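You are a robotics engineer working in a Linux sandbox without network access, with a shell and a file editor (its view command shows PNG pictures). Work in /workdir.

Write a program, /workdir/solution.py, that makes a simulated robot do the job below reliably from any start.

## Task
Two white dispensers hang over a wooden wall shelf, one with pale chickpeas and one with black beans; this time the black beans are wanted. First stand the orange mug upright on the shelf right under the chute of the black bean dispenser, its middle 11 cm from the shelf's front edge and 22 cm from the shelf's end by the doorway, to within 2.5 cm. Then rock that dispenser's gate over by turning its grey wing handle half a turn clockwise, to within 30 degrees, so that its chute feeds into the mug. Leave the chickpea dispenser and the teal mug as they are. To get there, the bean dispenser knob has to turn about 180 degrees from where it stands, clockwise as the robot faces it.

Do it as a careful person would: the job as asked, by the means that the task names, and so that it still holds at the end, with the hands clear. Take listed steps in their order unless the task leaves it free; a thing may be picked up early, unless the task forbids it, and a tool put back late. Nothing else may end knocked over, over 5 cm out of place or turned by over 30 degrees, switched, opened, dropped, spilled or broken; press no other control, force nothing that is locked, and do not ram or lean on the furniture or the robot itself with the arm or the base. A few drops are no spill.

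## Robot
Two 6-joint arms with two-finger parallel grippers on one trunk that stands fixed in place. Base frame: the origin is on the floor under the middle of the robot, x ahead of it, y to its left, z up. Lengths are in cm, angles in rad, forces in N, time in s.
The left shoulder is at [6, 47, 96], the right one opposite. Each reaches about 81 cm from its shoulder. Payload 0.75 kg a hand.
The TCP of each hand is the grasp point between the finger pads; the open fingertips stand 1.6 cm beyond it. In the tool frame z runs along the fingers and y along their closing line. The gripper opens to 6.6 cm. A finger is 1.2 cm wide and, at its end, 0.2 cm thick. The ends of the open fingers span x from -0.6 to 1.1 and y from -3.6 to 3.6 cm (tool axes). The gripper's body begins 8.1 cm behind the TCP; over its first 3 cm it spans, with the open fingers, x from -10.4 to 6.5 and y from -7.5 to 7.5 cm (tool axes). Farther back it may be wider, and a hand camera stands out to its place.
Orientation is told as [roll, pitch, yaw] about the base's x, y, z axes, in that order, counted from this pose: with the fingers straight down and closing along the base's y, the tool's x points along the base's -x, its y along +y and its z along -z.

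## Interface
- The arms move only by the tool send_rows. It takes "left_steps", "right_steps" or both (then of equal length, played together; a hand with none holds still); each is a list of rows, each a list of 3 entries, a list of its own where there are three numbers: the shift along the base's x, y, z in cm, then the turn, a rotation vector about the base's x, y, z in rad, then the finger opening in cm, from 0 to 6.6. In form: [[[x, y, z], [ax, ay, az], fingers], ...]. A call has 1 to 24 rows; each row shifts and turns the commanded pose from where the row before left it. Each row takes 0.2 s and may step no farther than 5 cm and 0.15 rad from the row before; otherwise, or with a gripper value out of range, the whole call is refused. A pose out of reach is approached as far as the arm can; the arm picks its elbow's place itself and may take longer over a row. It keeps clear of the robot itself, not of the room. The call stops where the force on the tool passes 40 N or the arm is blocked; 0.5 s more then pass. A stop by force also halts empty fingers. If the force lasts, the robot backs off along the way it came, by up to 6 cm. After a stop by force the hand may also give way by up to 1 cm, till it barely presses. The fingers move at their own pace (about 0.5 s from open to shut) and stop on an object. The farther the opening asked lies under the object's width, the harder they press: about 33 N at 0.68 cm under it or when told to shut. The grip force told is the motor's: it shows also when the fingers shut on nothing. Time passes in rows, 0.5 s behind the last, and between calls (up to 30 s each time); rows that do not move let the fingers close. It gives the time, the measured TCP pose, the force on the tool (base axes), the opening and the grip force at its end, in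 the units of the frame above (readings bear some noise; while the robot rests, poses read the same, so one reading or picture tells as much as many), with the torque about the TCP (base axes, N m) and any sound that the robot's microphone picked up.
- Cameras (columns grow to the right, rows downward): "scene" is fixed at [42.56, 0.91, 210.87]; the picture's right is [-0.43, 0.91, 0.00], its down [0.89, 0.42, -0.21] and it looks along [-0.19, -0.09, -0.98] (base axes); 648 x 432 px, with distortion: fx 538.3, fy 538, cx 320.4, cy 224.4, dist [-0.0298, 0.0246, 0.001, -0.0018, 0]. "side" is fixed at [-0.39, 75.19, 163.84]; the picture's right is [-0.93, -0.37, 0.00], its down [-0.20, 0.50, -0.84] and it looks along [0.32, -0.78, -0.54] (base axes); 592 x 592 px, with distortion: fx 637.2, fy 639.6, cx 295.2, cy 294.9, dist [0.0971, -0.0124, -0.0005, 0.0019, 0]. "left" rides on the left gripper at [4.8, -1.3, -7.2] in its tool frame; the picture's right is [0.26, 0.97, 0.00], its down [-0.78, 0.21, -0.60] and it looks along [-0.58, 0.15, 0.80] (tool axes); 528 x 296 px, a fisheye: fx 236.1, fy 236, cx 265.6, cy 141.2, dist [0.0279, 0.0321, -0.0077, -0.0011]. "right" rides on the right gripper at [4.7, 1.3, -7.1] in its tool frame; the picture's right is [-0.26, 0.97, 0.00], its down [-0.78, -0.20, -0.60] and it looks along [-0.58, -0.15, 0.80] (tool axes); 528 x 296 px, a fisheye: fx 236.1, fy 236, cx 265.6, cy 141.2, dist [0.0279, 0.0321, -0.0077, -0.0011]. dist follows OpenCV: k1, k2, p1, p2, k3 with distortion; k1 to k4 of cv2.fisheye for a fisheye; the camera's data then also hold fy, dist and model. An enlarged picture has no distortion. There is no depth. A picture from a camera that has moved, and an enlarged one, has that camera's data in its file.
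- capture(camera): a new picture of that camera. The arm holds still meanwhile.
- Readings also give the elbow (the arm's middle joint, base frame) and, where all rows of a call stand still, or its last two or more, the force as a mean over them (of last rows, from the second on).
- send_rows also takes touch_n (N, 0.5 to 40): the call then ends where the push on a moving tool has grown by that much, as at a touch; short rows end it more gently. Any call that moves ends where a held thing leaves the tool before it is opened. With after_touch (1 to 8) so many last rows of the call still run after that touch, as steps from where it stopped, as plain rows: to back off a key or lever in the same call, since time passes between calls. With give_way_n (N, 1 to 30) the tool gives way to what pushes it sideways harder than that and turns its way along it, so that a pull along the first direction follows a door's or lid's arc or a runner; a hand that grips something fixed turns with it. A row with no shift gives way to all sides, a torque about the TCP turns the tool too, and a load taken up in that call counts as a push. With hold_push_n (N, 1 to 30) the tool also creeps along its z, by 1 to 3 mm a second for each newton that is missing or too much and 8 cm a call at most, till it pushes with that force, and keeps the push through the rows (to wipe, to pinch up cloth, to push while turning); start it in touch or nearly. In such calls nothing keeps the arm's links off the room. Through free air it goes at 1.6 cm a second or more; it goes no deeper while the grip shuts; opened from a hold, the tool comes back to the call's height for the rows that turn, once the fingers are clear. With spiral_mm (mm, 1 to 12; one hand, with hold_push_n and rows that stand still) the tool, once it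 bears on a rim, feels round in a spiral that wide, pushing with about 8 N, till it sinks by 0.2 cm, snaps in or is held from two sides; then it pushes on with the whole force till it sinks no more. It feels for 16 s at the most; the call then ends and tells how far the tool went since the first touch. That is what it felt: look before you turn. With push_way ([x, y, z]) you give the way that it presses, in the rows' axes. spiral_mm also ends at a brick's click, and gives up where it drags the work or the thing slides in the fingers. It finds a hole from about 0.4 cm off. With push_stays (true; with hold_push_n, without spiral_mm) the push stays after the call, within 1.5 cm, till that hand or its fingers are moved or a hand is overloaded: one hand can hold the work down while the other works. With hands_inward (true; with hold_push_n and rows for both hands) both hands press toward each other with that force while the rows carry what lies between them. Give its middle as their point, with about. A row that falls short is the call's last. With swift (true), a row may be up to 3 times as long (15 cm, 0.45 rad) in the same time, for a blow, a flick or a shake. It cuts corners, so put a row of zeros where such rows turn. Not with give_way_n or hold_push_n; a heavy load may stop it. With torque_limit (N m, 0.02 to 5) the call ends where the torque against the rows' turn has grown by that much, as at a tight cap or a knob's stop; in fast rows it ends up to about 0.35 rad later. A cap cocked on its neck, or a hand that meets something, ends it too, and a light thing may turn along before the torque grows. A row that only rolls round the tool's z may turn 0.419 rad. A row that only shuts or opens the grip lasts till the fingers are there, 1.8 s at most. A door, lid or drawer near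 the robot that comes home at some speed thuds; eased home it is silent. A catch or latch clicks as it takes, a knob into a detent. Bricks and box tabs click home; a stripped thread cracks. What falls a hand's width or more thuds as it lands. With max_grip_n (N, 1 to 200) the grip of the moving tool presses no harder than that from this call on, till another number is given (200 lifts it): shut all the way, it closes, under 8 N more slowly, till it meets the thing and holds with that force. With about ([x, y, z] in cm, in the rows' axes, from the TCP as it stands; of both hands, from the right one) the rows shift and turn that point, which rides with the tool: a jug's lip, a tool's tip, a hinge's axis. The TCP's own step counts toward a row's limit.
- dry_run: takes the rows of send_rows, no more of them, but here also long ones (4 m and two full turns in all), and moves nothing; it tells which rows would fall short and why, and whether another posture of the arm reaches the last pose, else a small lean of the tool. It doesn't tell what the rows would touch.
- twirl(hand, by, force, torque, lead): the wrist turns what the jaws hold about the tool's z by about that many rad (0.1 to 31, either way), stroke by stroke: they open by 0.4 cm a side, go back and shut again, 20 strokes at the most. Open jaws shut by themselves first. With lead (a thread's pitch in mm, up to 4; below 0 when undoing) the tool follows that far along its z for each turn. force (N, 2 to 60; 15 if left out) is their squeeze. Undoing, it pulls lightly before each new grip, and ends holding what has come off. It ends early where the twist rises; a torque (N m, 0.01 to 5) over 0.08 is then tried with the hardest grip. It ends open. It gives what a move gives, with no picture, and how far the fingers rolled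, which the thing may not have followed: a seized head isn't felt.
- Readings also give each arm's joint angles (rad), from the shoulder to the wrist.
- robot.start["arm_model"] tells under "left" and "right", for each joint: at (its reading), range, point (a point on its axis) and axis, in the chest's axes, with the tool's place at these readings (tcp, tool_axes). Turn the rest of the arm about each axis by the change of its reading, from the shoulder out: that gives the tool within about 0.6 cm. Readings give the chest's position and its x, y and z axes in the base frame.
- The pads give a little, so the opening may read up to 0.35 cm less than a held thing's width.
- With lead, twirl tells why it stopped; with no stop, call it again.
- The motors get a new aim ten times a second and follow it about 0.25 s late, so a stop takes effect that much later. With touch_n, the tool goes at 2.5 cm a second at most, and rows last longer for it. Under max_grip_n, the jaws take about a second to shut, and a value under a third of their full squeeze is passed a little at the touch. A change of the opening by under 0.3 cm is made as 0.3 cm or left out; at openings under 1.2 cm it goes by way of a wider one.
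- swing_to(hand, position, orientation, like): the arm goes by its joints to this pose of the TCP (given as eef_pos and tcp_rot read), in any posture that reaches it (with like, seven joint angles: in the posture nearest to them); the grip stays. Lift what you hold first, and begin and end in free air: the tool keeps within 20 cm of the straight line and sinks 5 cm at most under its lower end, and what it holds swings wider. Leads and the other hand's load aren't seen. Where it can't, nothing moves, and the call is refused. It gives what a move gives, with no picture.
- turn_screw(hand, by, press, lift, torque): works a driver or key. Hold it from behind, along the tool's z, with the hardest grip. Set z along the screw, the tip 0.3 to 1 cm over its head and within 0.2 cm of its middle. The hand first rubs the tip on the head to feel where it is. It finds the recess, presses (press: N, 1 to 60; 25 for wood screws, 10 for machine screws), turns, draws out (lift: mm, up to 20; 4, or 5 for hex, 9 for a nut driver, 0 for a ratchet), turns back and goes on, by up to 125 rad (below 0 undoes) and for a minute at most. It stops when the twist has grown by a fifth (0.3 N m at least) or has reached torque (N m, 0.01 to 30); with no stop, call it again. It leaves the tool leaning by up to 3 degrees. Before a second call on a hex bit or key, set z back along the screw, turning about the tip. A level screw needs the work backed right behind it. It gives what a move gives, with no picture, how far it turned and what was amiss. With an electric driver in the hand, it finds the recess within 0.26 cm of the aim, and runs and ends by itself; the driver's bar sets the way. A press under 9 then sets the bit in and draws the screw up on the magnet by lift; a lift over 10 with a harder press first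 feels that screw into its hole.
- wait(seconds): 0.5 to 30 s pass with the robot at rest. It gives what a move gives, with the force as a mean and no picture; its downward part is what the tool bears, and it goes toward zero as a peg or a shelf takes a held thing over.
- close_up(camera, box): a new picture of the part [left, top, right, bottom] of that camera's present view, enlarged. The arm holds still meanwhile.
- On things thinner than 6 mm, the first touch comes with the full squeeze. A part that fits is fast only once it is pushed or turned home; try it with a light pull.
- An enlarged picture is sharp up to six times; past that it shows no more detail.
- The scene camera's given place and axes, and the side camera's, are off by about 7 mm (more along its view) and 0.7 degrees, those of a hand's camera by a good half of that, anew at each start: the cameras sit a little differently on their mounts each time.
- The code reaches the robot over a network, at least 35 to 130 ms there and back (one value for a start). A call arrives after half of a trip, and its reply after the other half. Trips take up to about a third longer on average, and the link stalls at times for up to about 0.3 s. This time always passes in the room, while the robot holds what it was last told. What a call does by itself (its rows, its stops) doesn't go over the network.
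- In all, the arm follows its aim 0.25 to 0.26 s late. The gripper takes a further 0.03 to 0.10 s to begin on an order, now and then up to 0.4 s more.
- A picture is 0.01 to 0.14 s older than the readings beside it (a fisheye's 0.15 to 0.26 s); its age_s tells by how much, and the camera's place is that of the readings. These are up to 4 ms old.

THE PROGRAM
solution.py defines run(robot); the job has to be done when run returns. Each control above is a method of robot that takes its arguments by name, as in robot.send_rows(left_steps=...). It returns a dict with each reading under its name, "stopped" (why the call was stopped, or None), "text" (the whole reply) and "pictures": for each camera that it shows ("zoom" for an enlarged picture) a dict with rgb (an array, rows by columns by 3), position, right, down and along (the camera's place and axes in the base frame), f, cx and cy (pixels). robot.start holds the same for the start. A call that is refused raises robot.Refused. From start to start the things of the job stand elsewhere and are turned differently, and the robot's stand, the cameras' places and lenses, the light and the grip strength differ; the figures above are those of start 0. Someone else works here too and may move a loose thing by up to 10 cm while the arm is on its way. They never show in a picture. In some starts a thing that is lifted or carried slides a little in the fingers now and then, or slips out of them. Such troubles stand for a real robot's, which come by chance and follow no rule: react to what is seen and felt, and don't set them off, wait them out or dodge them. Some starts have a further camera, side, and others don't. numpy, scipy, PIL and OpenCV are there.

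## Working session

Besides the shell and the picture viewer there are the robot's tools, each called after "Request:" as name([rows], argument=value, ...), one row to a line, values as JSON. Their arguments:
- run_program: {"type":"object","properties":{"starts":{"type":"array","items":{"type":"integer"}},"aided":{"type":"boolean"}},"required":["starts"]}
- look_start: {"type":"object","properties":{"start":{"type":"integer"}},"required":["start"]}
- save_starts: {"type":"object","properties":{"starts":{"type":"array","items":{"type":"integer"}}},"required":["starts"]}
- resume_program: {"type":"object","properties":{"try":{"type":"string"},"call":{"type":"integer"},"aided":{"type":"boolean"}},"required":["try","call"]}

Start 0 reads:
time: 0.0
left_eef_pos: [30.04, 46.97, 115.81]
left_tcp_rot: [0.002, 0.007, 0.002]
left_contact_force: [0.2, 0.0, 0.5]
left_torque: [-0.01, -0.03, 0.03]
left_grip_width: 6.6
left_grasp_force: 0.1
left_joint angles: [0.002, -0.335, 0.0, 1.585, -0.002, 1.901, 0.002]
left_elbow: [1.7, 47.01, 126.3]
right_eef_pos: [30.05, -47.04, 115.86]
right_tcp_rot: [0.0, 0.005, 0.002]
right_contact_force: [-0.2, 1.1, -0.5]
right_torque: [-0.04, -0.03, -0.02]
right_grip_width: 6.6
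right_grasp_force: 0.0
right_joint angles: [0.0, -0.337, 0.0, 1.583, -0.002, 1.901, -0.003]
right_elbow: [1.69, -47.02, 126.31]
chest position: [-0.01, -0.0, 96.01]
chest axes: [[1.0, 0.0, 0.0], [0.0, 1.0, 0.0], [0.0, 0.0, 1.0]]
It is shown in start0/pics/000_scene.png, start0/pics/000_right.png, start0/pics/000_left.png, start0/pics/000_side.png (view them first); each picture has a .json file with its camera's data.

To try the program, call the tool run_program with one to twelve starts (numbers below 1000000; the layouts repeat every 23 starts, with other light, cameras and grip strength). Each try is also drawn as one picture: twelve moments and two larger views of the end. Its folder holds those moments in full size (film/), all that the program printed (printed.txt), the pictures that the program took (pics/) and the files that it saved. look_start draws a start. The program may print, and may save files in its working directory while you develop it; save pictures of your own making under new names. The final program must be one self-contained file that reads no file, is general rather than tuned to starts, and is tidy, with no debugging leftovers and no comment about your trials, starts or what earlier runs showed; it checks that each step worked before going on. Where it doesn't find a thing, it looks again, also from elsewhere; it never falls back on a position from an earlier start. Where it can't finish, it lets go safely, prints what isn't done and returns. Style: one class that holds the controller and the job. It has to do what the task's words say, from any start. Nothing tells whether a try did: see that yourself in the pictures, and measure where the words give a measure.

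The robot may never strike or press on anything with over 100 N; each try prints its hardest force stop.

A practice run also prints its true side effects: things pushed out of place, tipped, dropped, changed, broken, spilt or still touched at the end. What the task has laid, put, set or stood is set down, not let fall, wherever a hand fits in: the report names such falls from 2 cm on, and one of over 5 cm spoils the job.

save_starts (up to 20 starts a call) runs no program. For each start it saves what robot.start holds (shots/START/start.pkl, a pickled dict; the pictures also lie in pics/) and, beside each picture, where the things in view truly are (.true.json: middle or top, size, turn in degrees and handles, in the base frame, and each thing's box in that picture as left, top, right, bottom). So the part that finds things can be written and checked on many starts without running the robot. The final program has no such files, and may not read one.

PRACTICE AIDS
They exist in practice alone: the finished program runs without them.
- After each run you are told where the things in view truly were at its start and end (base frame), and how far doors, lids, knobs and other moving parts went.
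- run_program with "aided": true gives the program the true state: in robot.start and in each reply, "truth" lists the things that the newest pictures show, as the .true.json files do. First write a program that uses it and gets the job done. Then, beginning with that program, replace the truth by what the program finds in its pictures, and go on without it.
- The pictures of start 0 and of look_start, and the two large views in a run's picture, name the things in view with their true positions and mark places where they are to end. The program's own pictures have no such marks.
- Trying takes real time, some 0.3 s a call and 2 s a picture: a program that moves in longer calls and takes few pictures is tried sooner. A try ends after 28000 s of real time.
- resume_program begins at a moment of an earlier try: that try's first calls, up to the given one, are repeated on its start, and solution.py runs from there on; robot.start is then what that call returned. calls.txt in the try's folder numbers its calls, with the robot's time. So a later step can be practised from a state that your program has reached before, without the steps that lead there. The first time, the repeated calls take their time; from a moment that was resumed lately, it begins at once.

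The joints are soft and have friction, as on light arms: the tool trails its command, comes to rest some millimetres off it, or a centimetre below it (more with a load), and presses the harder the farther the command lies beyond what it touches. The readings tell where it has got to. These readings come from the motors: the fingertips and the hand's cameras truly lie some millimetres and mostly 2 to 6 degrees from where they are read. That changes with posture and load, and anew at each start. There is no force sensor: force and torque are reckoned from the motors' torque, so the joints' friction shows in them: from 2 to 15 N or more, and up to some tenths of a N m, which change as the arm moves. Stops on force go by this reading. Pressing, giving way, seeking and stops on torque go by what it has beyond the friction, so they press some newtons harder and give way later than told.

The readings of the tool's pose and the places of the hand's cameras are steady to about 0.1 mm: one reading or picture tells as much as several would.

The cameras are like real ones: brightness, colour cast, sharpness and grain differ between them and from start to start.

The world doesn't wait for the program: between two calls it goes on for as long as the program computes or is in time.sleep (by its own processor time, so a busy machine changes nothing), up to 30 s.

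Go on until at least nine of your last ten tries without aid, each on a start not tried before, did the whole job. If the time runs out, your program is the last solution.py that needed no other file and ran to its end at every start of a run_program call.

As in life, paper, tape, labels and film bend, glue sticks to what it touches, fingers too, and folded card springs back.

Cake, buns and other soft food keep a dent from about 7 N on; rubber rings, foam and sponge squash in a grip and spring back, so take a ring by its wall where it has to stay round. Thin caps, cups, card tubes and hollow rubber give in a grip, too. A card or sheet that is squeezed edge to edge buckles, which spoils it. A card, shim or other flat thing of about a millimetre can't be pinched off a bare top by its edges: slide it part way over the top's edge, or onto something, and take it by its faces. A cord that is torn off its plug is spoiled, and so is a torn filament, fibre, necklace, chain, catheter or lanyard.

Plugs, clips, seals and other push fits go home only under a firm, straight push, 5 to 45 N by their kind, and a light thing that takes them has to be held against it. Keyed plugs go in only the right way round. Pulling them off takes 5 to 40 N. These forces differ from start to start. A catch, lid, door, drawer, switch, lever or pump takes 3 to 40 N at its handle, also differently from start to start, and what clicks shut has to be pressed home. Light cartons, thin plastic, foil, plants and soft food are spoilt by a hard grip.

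```bash
cd /workdir; ls -laR . | head -50; for f in start0/pics/*.json; do echo $f; cat $f; echo; done
```

```text
.:
total 16
drwxr-xr-x  4 agent agent 4096 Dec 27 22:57 .
drwxr-xr-x 22 root  root  4096 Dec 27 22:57 ..
drwxr-xr-x  2 agent agent 4096 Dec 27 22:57 pics
drwxr-xr-x  3 agent agent 4096 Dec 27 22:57 start0

./pics:
total 8
drwxr-xr-x 2 agent agent 4096 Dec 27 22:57 .
drwxr-xr-x 4 agent agent 4096 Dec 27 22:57 ..

./start0:
total 12
drwxr-xr-x 3 agent agent 4096 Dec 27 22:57 .
drwxr-xr-x 4 agent agent 4096 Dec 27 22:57 ..
drwxr-xr-x 2 agent agent 4096 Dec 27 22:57 pics

./start0/pics:
total 1288
drwxr-xr-x 2 agent agent   4096 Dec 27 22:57 .
drwxr-xr-x 3 agent agent   4096 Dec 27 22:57 ..
-rw-r--r-- 1 agent agent    272 Jan  1  1970 000_left.json
-rw-r--r-- 1 agent agent 208359 Jan  1  1970 000_left.png
-rw-r--r-- 1 agent agent    275 Jan  1  1970 000_right.json
-rw-r--r-- 1 agent agent 191324 Jan  1  1970 000_right.png
-rw-r--r-- 1 agent agent    272 Jan  1  1970 000_scene.json
-rw-r--r-- 1 agent agent 394293 Jan  1  1970 000_scene.png
-rw-r--r-- 1 agent agent    275 Jan  1  1970 000_side.json
-rw-r--r-- 1 agent agent 492898 Jan  1  1970 000_side.png
start0/pics/000_left.json
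{"position": [25.26, 45.7, 122.99], "right": [-0.2582, 0.9661, 0.0042], "down": [0.7799, 0.2059, 0.5911], "along": [0.5702, 0.1559, -0.8066], "f": 236.1, "cx": 265.6, "cy": 141.2, "fy": 236.0, "dist": [0.0279, 0.0321, -0.0077, -0.0011], "model": "fisheye", "age_s": 0.207}
start0/pics/000_right.json
{"position": [25.26, -45.86, 123.0], "right": [0.2533, 0.9673, -0.0013], "down": [0.7795, -0.2033, 0.5925], "along": [0.5729, -0.1512, -0.8055], "f": 236.1, "cx": 265.6, "cy": 141.2, "fy": 236.0, "dist": [0.0279, 0.0321, -0.0077, -0.0011], "model": "fisheye", "age_s": 0.202}
start0/pics/000_scene.json
{"position": [42.56, 0.91, 210.87], "right": [-0.4255, 0.905, 0.0], "down": [0.8851, 0.4162, -0.2082], "along": [-0.1884, -0.0886, -0.9781], "f": 538.3, "cx": 320.4, "cy": 224.4, "fy": 538.0, "dist": [-0.0298, 0.0246, 0.001, -0.0018, 0], "model": "radial", "age_s": 0.111}
start0/pics/000_side.json
{"position": [-0.39, 75.19, 163.84], "right": [-0.9273, -0.3743, 0.0], "down": [-0.2014, 0.4989, -0.8429], "along": [0.3155, -0.7817, -0.538], "f": 637.2, "cx": 295.2, "cy": 294.9, "fy": 639.6, "dist": [0.0971, -0.0124, -0.0005, 0.0019, 0], "model": "radial", "age_s": 0.127}
```

View /workdir/start0/pics/000_scene.png

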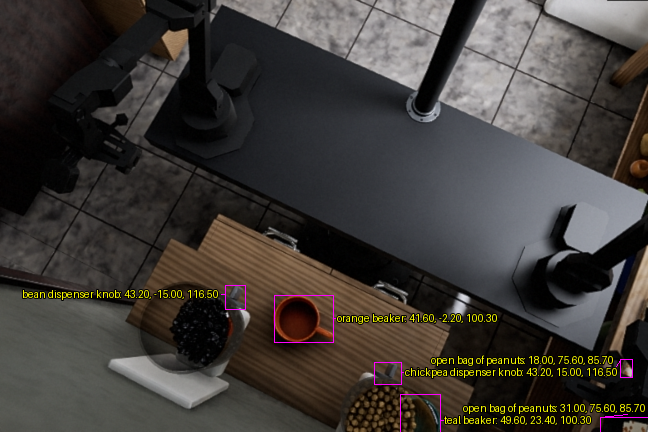

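View /workdir/start0/pics/000_side.png

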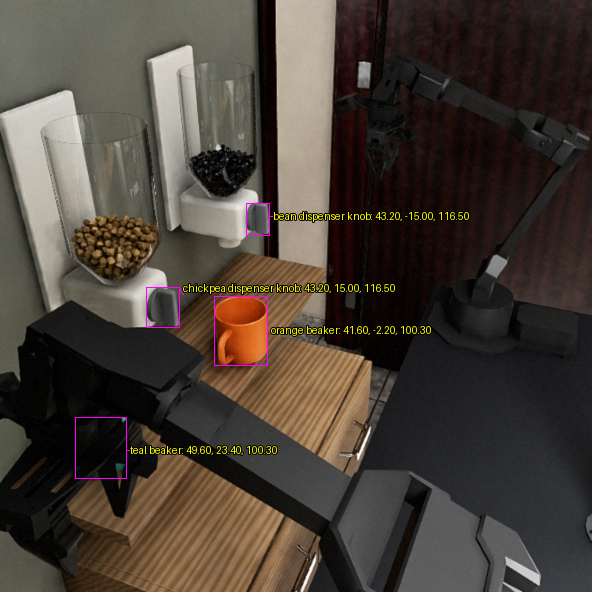

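View /workdir/start0/pics/000_left.png

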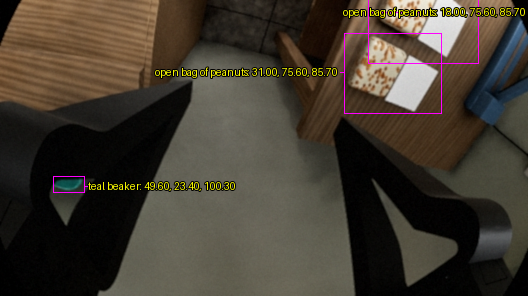

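View /workdir/start0/pics/000_right.png

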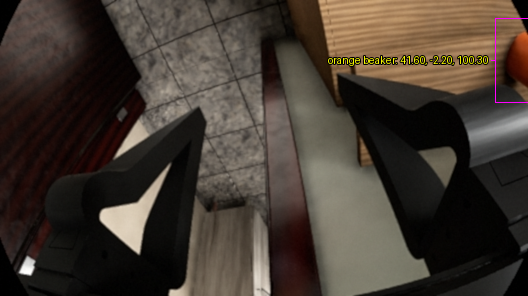

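Request:
save_starts(starts=[0,1,2,3,4,5,6,7,8,9,10,11,12,13,14,15,16,17,18,19])

```text
shots/0: start.pkl, pics/000_scene.true.json, pics/000_right.true.json, pics/000_left.true.json, pics/000_side.true.json
shots/1: start.pkl, pics/000_scene.true.json, pics/000_right.true.json, pics/000_left.true.json, pics/000_side.true.json
shots/2: start.pkl, pics/000_scene.true.json, pics/000_right.true.json, pics/000_left.true.json, pics/000_side.true.json
shots/3: start.pkl, pics/000_scene.true.json, pics/000_right.true.json, pics/000_left.true.json, pics/000_side.true.json
shots/4: start.pkl, pics/000_scene.true.json, pics/000_right.true.json, pics/000_left.true.json, pics/000_side.true.json
shots/5: start.pkl, pics/000_scene.true.json, pics/000_right.true.json, pics/000_left.true.json, pics/000_side.true.json
shots/6: start.pkl, pics/000_scene.true.json, pics/000_right.true.json, pics/000_left.true.json, pics/000_side.true.json
shots/7: start.pkl, pics/000_scene.true.json, pics/000_right.true.json, pics/000_left.true.json, pics/000_side.true.json
shots/8: start.pkl, pics/000_scene.true.json, pics/000_right.true.json, pics/000_left.true.json, pics/000_side.true.json
shots/9: start.pkl, pics/000_scene.true.json, pics/000_right.true.json, pics/000_left.true.json, pics/000_side.true.json
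shots/10: start.pkl, pics/000_scene.true.json, pics/000_right.true.json, pics/000_left.true.json, pics/000_side.true.json
shots/11: start.pkl, pics/000_scene.true.json, pics/000_right.true.json, pics/000_left.true.json, pics/000_side.true.json
shots/12: start.pkl, pics/000_scene.true.json, pics/000_right.true.json, pics/000_left.true.json, pics/000_side.true.json
shots/13: start.pkl, pics/000_scene.true.json, pics/000_right.true.json, pics/000_left.true.json, pics/000_side.true.json
shots/14: start.pkl, pics/000_scene.true.json, pics/000_right.true.json, pics/000_left.true.json, pics/000_side.true.json
shots/15: start.pkl, pics/000_scene.true.json, pics/000_right.true.json, pics/000_left.true.json, pics/000_side.true.json
shots/16: start.pkl, pics/000_scene.true.json, pics/000_right.true.json, pics/000_left.true.json, pics/000_side.true.json
shots/17: start.pkl, pics/000_scene.true.json, pics/000_right.true.json, pics/000_left.true.json, pics/000_side.true.json
shots/18: start.pkl, pics/000_scene.true.json, pics/000_right.true.json, pics/000_left.true.json, pics/000_side.true.json
shots/19: start.pkl, pics/000_scene.true.json, pics/000_right.true.json, pics/000_left.true.json, pics/000_side.true.json
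```

Request:
look_start(start=1)

```text
time: 0.0
left_eef_pos: [30.04, 46.97, 115.8]
left_tcp_rot: [0.002, 0.007, 0.002]
left_contact_force: [1.0, -0.4, -0.2]
left_torque: [0.01, -0.02, 0.02]
left_grip_width: 6.59
left_grasp_force: 0.1
left_joint angles: [0.002, -0.335, 0.0, 1.585, -0.002, 1.901, 0.002]
left_elbow: [1.7, 47.0, 126.29]
right_eef_pos: [30.05, -46.96, 115.81]
right_tcp_rot: [0.002, 0.009, -0.002]
right_contact_force: [0.2, -0.3, 0.8]
right_torque: [0.02, -0.04, -0.01]
right_grip_width: 6.59
right_grasp_force: 0.0
right_joint angles: [0.0, -0.335, 0.0, 1.583, 0.002, 1.901, 0.002]
right_elbow: [1.81, -47.02, 126.3]
chest position: [0.01, 0.01, 95.98]
chest axes: [[1.0, 0.0, 0.0], [0.0, 1.0, 0.0], [0.0, 0.0, 1.0]]
pictures: runs/002_start1/pics/000_scene.png, runs/002_start1/pics/000_right.png, runs/002_start1/pics/000_left.png, runs/002_start1/pics/000_side.png
```

Request:
save_starts(starts=[20,21,22,23,24,25,26,27,28,29,30,31,32,33,34,35,36,37,38,39])

```text
shots/20: start.pkl, pics/000_scene.true.json, pics/000_right.true.json, pics/000_left.true.json, pics/000_side.true.json
shots/21: start.pkl, pics/000_scene.true.json, pics/000_right.true.json, pics/000_left.true.json, pics/000_side.true.json
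shots/22: start.pkl, pics/000_scene.true.json, pics/000_right.true.json, pics/000_left.true.json, pics/000_side.true.json
shots/23: start.pkl, pics/000_scene.true.json, pics/000_right.true.json, pics/000_left.true.json, pics/000_side.true.json
shots/24: start.pkl, pics/000_scene.true.json, pics/000_right.true.json, pics/000_left.true.json, pics/000_side.true.json
shots/25: start.pkl, pics/000_scene.true.json, pics/000_right.true.json, pics/000_left.true.json, pics/000_side.true.json
shots/26: start.pkl, pics/000_scene.true.json, pics/000_right.true.json, pics/000_left.true.json, pics/000_side.true.json
shots/27: start.pkl, pics/000_scene.true.json, pics/000_right.true.json, pics/000_left.true.json, pics/000_side.true.json
shots/28: start.pkl, pics/000_scene.true.json, pics/000_right.true.json, pics/000_left.true.json, pics/000_side.true.json
shots/29: start.pkl, pics/000_scene.true.json, pics/000_right.true.json, pics/000_left.true.json, pics/000_side.true.json
shots/30: start.pkl, pics/000_scene.true.json, pics/000_right.true.json, pics/000_left.true.json, pics/000_side.true.json
shots/31: start.pkl, pics/000_scene.true.json, pics/000_right.true.json, pics/000_left.true.json, pics/000_side.true.json
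shots/32: start.pkl, pics/000_scene.true.json, pics/000_right.true.json, pics/000_left.true.json, pics/000_side.true.json
shots/33: start.pkl, pics/000_scene.true.json, pics/000_right.true.json, pics/000_left.true.json, pics/000_side.true.json
shots/34: start.pkl, pics/000_scene.true.json, pics/000_right.true.json, pics/000_left.true.json, pics/000_side.true.json
shots/35: start.pkl, pics/000_scene.true.json, pics/000_right.true.json, pics/000_left.true.json, pics/000_side.true.json
shots/36: start.pkl, pics/000_scene.true.json, pics/000_right.true.json, pics/000_left.true.json, pics/000_side.true.json
shots/37: start.pkl, pics/000_scene.true.json, pics/000_right.true.json, pics/000_left.true.json, pics/000_side.true.json
shots/38: start.pkl, pics/000_scene.true.json, pics/000_right.true.json, pics/000_left.true.json, pics/000_side.true.json
shots/39: start.pkl, pics/000_scene.true.json, pics/000_right.true.json, pics/000_left.true.json, pics/000_side.true.json
```

```bash
cd /workdir; cat shots/0/pics/000_scene.true.json; echo; cat shots/0/pics/000_side.true.json; echo; python3 -c "
import pickle,pprint
s=pickle.load(open('shots/0/start.pkl','rb'))
for k,v in s.items():
    if k=='pictures':
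        for c,p in v.items(): print(c,{a:(b if a!='rgb' else b.shape) for a,b in p.items()})
    else: print(k, v)
"; nproc; free -g; python3 -V; pip list 2>/dev/null
```

```text
{"time_s": 0.0, "things": [{"name": "orange beaker", "centre": [41.6, -2.2, 100.3], "size": [12.7, 8.8, 8.5], "yaw": 90.0, "tilt": 0, "foot_top_z": [96.0, 104.5], "handles": [[41.6, 3.4, 100.8]], "box": [274, 295, 333, 342]}, {"name": "dispenser shelf", "top": [47.4, -1.0, 96.0], "size": [68.0, 16.2], "yaw": 90.0}, {"name": "bean dispenser knob", "centre": [43.2, -15.0, 116.5], "handles": [[42.2, -15.0, 116.5]], "moves": "turns", "axis": [1.0, 0.0, 0.0], "pivot": [44.4, -15.0, 116.5], "now": 0.0, "shut_open": [0.0, 360.0], "box": [225, 285, 245, 309]}, {"name": "teal beaker", "centre": [49.6, 23.4, 100.3], "size": [12.7, 8.8, 8.5], "yaw": -70.0, "tilt": 0, "foot_top_z": [96.0, 104.5], "handles": [[51.6, 18.1, 100.8]], "box": [400, 394, 440, 447]}, {"name": "chickpea dispenser knob", "centre": [43.2, 15.0, 116.5], "handles": [[42.2, 15.0, 116.5]], "moves": "turns", "axis": [1.0, 0.0, 0.0], "pivot": [44.4, 15.0, 116.5], "now": 0.0, "shut_open": [0.0, 360.0], "box": [374, 362, 401, 384]}, {"name": "open bag of peanuts", "centre": [31.0, 75.6, 85.7], "size": [10.0, 17.0, 3.4], "yaw": 0.0, "tilt": 0, "foot_top_z": [84.0, 87.3], "box": [600, 417, 654, 450]}, {"name": "open bag of peanuts", "centre": [18.0, 75.6, 85.7], "size": [10.0, 17.0, 3.4], "yaw": 0.0, "tilt": 0, "foot_top_z": [84.0, 87.3], "box": [620, 359, 632, 377]}]}
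{"time_s": 0.0, "things": [{"name": "orange beaker", "centre": [41.6, -2.2, 100.3], "size": [12.7, 8.8, 8.5], "yaw": 90.0, "tilt": 0, "foot_top_z": [96.0, 104.5], "handles": [[41.6, 3.4, 100.8]], "box": [214, 296, 267, 365]}, {"name": "dispenser shelf", "top": [47.4, -1.0, 96.0], "size": [68.0, 16.2], "yaw": 90.0}, {"name": "bean dispenser knob", "centre": [43.2, -15.0, 116.5], "handles": [[42.2, -15.0, 116.5]], "moves": "turns", "axis": [1.0, 0.0, 0.0], "pivot": [44.4, -15.0, 116.5], "now": 0.0, "shut_open": [0.0, 360.0], "box": [246, 203, 269, 235]}, {"name": "teal beaker", "centre": [49.6, 23.4, 100.3], "size": [12.7, 8.8, 8.5], "yaw": -70.0, "tilt": 0, "foot_top_z": [96.0, 104.5], "handles": [[51.6, 18.1, 100.8]], "box": [75, 417, 126, 478]}, {"name": "chickpea dispenser knob", "centre": [43.2, 15.0, 116.5], "handles": [[42.2, 15.0, 116.5]], "moves": "turns", "axis": [1.0, 0.0, 0.0], "pivot": [44.4, 15.0, 116.5], "now": 0.0, "shut_open": [0.0, 360.0], "box": [146, 287, 179, 327]}, {"name": "open bag of peanuts", "centre": [31.0, 75.6, 85.7], "size": [10.0, 17.0, 3.4], "yaw": 0.0, "tilt": 0, "foot_top_z": [84.0, 87.3]}, {"name": "open bag of peanuts", "centre": [18.0, 75.6, 85.7], "size": [10.0, 17.0, 3.4], "yaw": 0.0, "tilt": 0, "foot_top_z": [84.0, 87.3]}]}
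stopped None
text time: 0.0
left_eef_pos: [30.04, 46.97, 115.81]
left_tcp_rot: [0.002, 0.007, 0.002]
left_contact_force: [0.2, 0.0, 0.5]
left_torque: [-0.01, -0.03, 0.03]
left_grip_width: 6.6
left_grasp_force: 0.1
left_joint angles: [0.002, -0.335, 0.0, 1.585, -0.002, 1.901, 0.002]
left_elbow: [1.7, 47.01, 126.3]
right_eef_pos: [30.05, -47.04, 115.86]
right_tcp_rot: [0.0, 0.005, 0.002]
right_contact_force: [-0.2, 1.1, -0.5]
right_torque: [-0.04, -0.03, -0.02]
right_grip_width: 6.6
right_grasp_force: 0.0
right_joint angles: [0.0, -0.337, 0.0, 1.583, -0.002, 1.901, -0.003]
right_elbow: [1.69, -47.02, 126.31]
chest position: [-0.01, -0.0, 96.01]
chest axes: [[1.0, 0.0, 0.0], [0.0, 1.0, 0.0], [0.0, 0.0, 1.0]]
time 0.0
left_eef_pos [30.04, 46.97, 115.81]
left_tcp_rot [0.002, 0.007, 0.002]
left_contact_force [0.2, 0.0, 0.5]
left_torque [-0.01, -0.03, 0.03]
left_grip_width 6.6
left_grasp_force 0.1
left_joint angles [0.002, -0.335, 0.0, 1.585, -0.002, 1.901, 0.002]
left_elbow [1.7, 47.01, 126.3]
right_eef_pos [30.05, -47.04, 115.86]
right_tcp_rot [0.0, 0.005, 0.002]
right_contact_force [-0.2, 1.1, -0.5]
right_torque [-0.04, -0.03, -0.02]
right_grip_width 6.6
right_grasp_force 0.0
right_joint angles [0.0, -0.337, 0.0, 1.583, -0.002, 1.901, -0.003]
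right_elbow [1.69, -47.02, 126.31]
chest position [-0.01, -0.0, 96.01]
chest axes [[1.0, 0.0, 0.0], [0.0, 1.0, 0.0], [0.0, 0.0, 1.0]]
scene {'position': array([ 42.56,   0.91, 210.87]), 'right': array([-0.4255,  0.905 ,  0.    ]), 'down': array([ 0.8851,  0.4162, -0.2082]), 'along': array([-0.1884, -0.0886, -0.9781]), 'f': 538.3, 'cx': 320.4, 'cy': 224.4, 'fy': 538.0, 'dist': array([-0.0298,  0.0246,  0.001 , -0.0018,  0.    ]), 'model': 'radial', 'age_s': 0.111, 'rgb': (432, 648, 3)}
right {'position': array([ 25.26, -45.86, 123.  ]), 'right': array([ 0.2533,  0.9673, -0.0013]), 'down': array([ 0.7795, -0.2033,  0.5925]), 'along': array([ 0.5729, -0.1512, -0.8055]), 'f': 236.1, 'cx': 265.6, 'cy': 141.2, 'fy': 236.0, 'dist': array([ 0.0279,  0.0321, -0.0077, -0.0011]), 'model': 'fisheye', 'age_s': 0.202, 'rgb': (296, 528, 3)}
left {'position': array([ 25.26,  45.7 , 122.99]), 'right': array([-0.2582,  0.9661,  0.0042]), 'down': array([0.7799, 0.2059, 0.5911]), 'along': array([ 0.5702,  0.1559, -0.8066]), 'f': 236.1, 'cx': 265.6, 'cy': 141.2, 'fy': 236.0, 'dist': array([ 0.0279,  0.0321, -0.0077, -0.0011]), 'model': 'fisheye', 'age_s': 0.207, 'rgb': (296, 528, 3)}
side {'position': array([ -0.39,  75.19, 163.84]), 'right': array([-0.9273, -0.3743,  0.    ]), 'down': array([-0.2014,  0.4989, -0.8429]), 'along': array([ 0.3155, -0.7817, -0.538 ]), 'f': 637.2, 'cx': 295.2, 'cy': 294.9, 'fy': 639.6, 'dist': array([ 0.0971, -0.0124, -0.0005,  0.0019,  0.    ]), 'model': 'radial', 'age_s': 0.127, 'rgb': (592, 592, 3)}
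arm_model {'left': {'at': [0.00209, -0.33545, 0.0, 1.58424, -0.00157, 1.90066, 0.00209], 'range': [[-3.05433, 3.05433], [-1.81514, 1.22173], [0.0, 0.0], [0.03491, 3.10669], [-3.05433, 3.05433], [-1.8326, 2.19911], [-3.05433, 3.05433]], 'point': [[6.0, 47.0, -4.81], [6.0, 47.0, 0.0], [6.0, 47.0, 0.0], [1.75, 47.01, 30.29], [20.72, 46.97, 36.62], [30.21, 46.95, 39.78], [30.12, 46.97, 29.31]], 'axis': [[0.0, 0.0, -1.0], [0.002, 1.0, 0.0], [0.0, 0.0, 0.0], [0.002, 1.0, 0.0], [-0.9486, 0.0019, -0.3164], [0.0015, 1.0, 0.0014], [0.008, -0.0014, 1.0]], 'slides': [False, False, False, False, False, False, False], 'tcp': [30.06, 46.98, 19.81], 'tool_axes': [[-1.0, -0.0014, 0.0072], [-0.0014, 1.0, 0.0014], [-0.0072, 0.0014, -1.0]]}, 'right': {'at': [-0.00052, -0.33632, 0.0, 1.58319, -0.00087, 1.90014, -0.00349], 'range': [[-3.05433, 3.05433], [-1.81514, 1.22173], [0.0, 0.0], [0.03491, 3.10669], [-3.05433, 3.05433], [-1.8326, 2.19911], [-3.05433, 3.05433]], 'point': [[6.0, -47.0, -4.8], [6.0, -47.0, 0.0], [6.0, -47.0, 0.0], [1.72, -47.0, 30.28], [20.68, -47.01, 36.65], [30.16, -47.01, 39.83], [30.11, -47.02, 29.36]], 'axis': [[0.0, 0.0, 1.0], [0.0005, 1.0, 0.0], [0.0, 0.0, 0.0], [0.0005, 1.0, 0.0], [0.948, -0.0005, 0.3182], [0.0008, 1.0, -0.0008], [-0.0055, -0.0008, -1.0]], 'slides': [False, False, False, False, False, False, False], 'tcp': [30.06, -47.03, 19.86], 'tool_axes': [[-1.0, -0.0018, 0.0047], [-0.0019, 1.0, -0.0008], [-0.0047, -0.0008, -1.0]]}}
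2
               total        used        free      shared  buff/cache   available
Mem:               3           0           3           0           0           3
Swap:              0           0           0
Python 3.13.15
```

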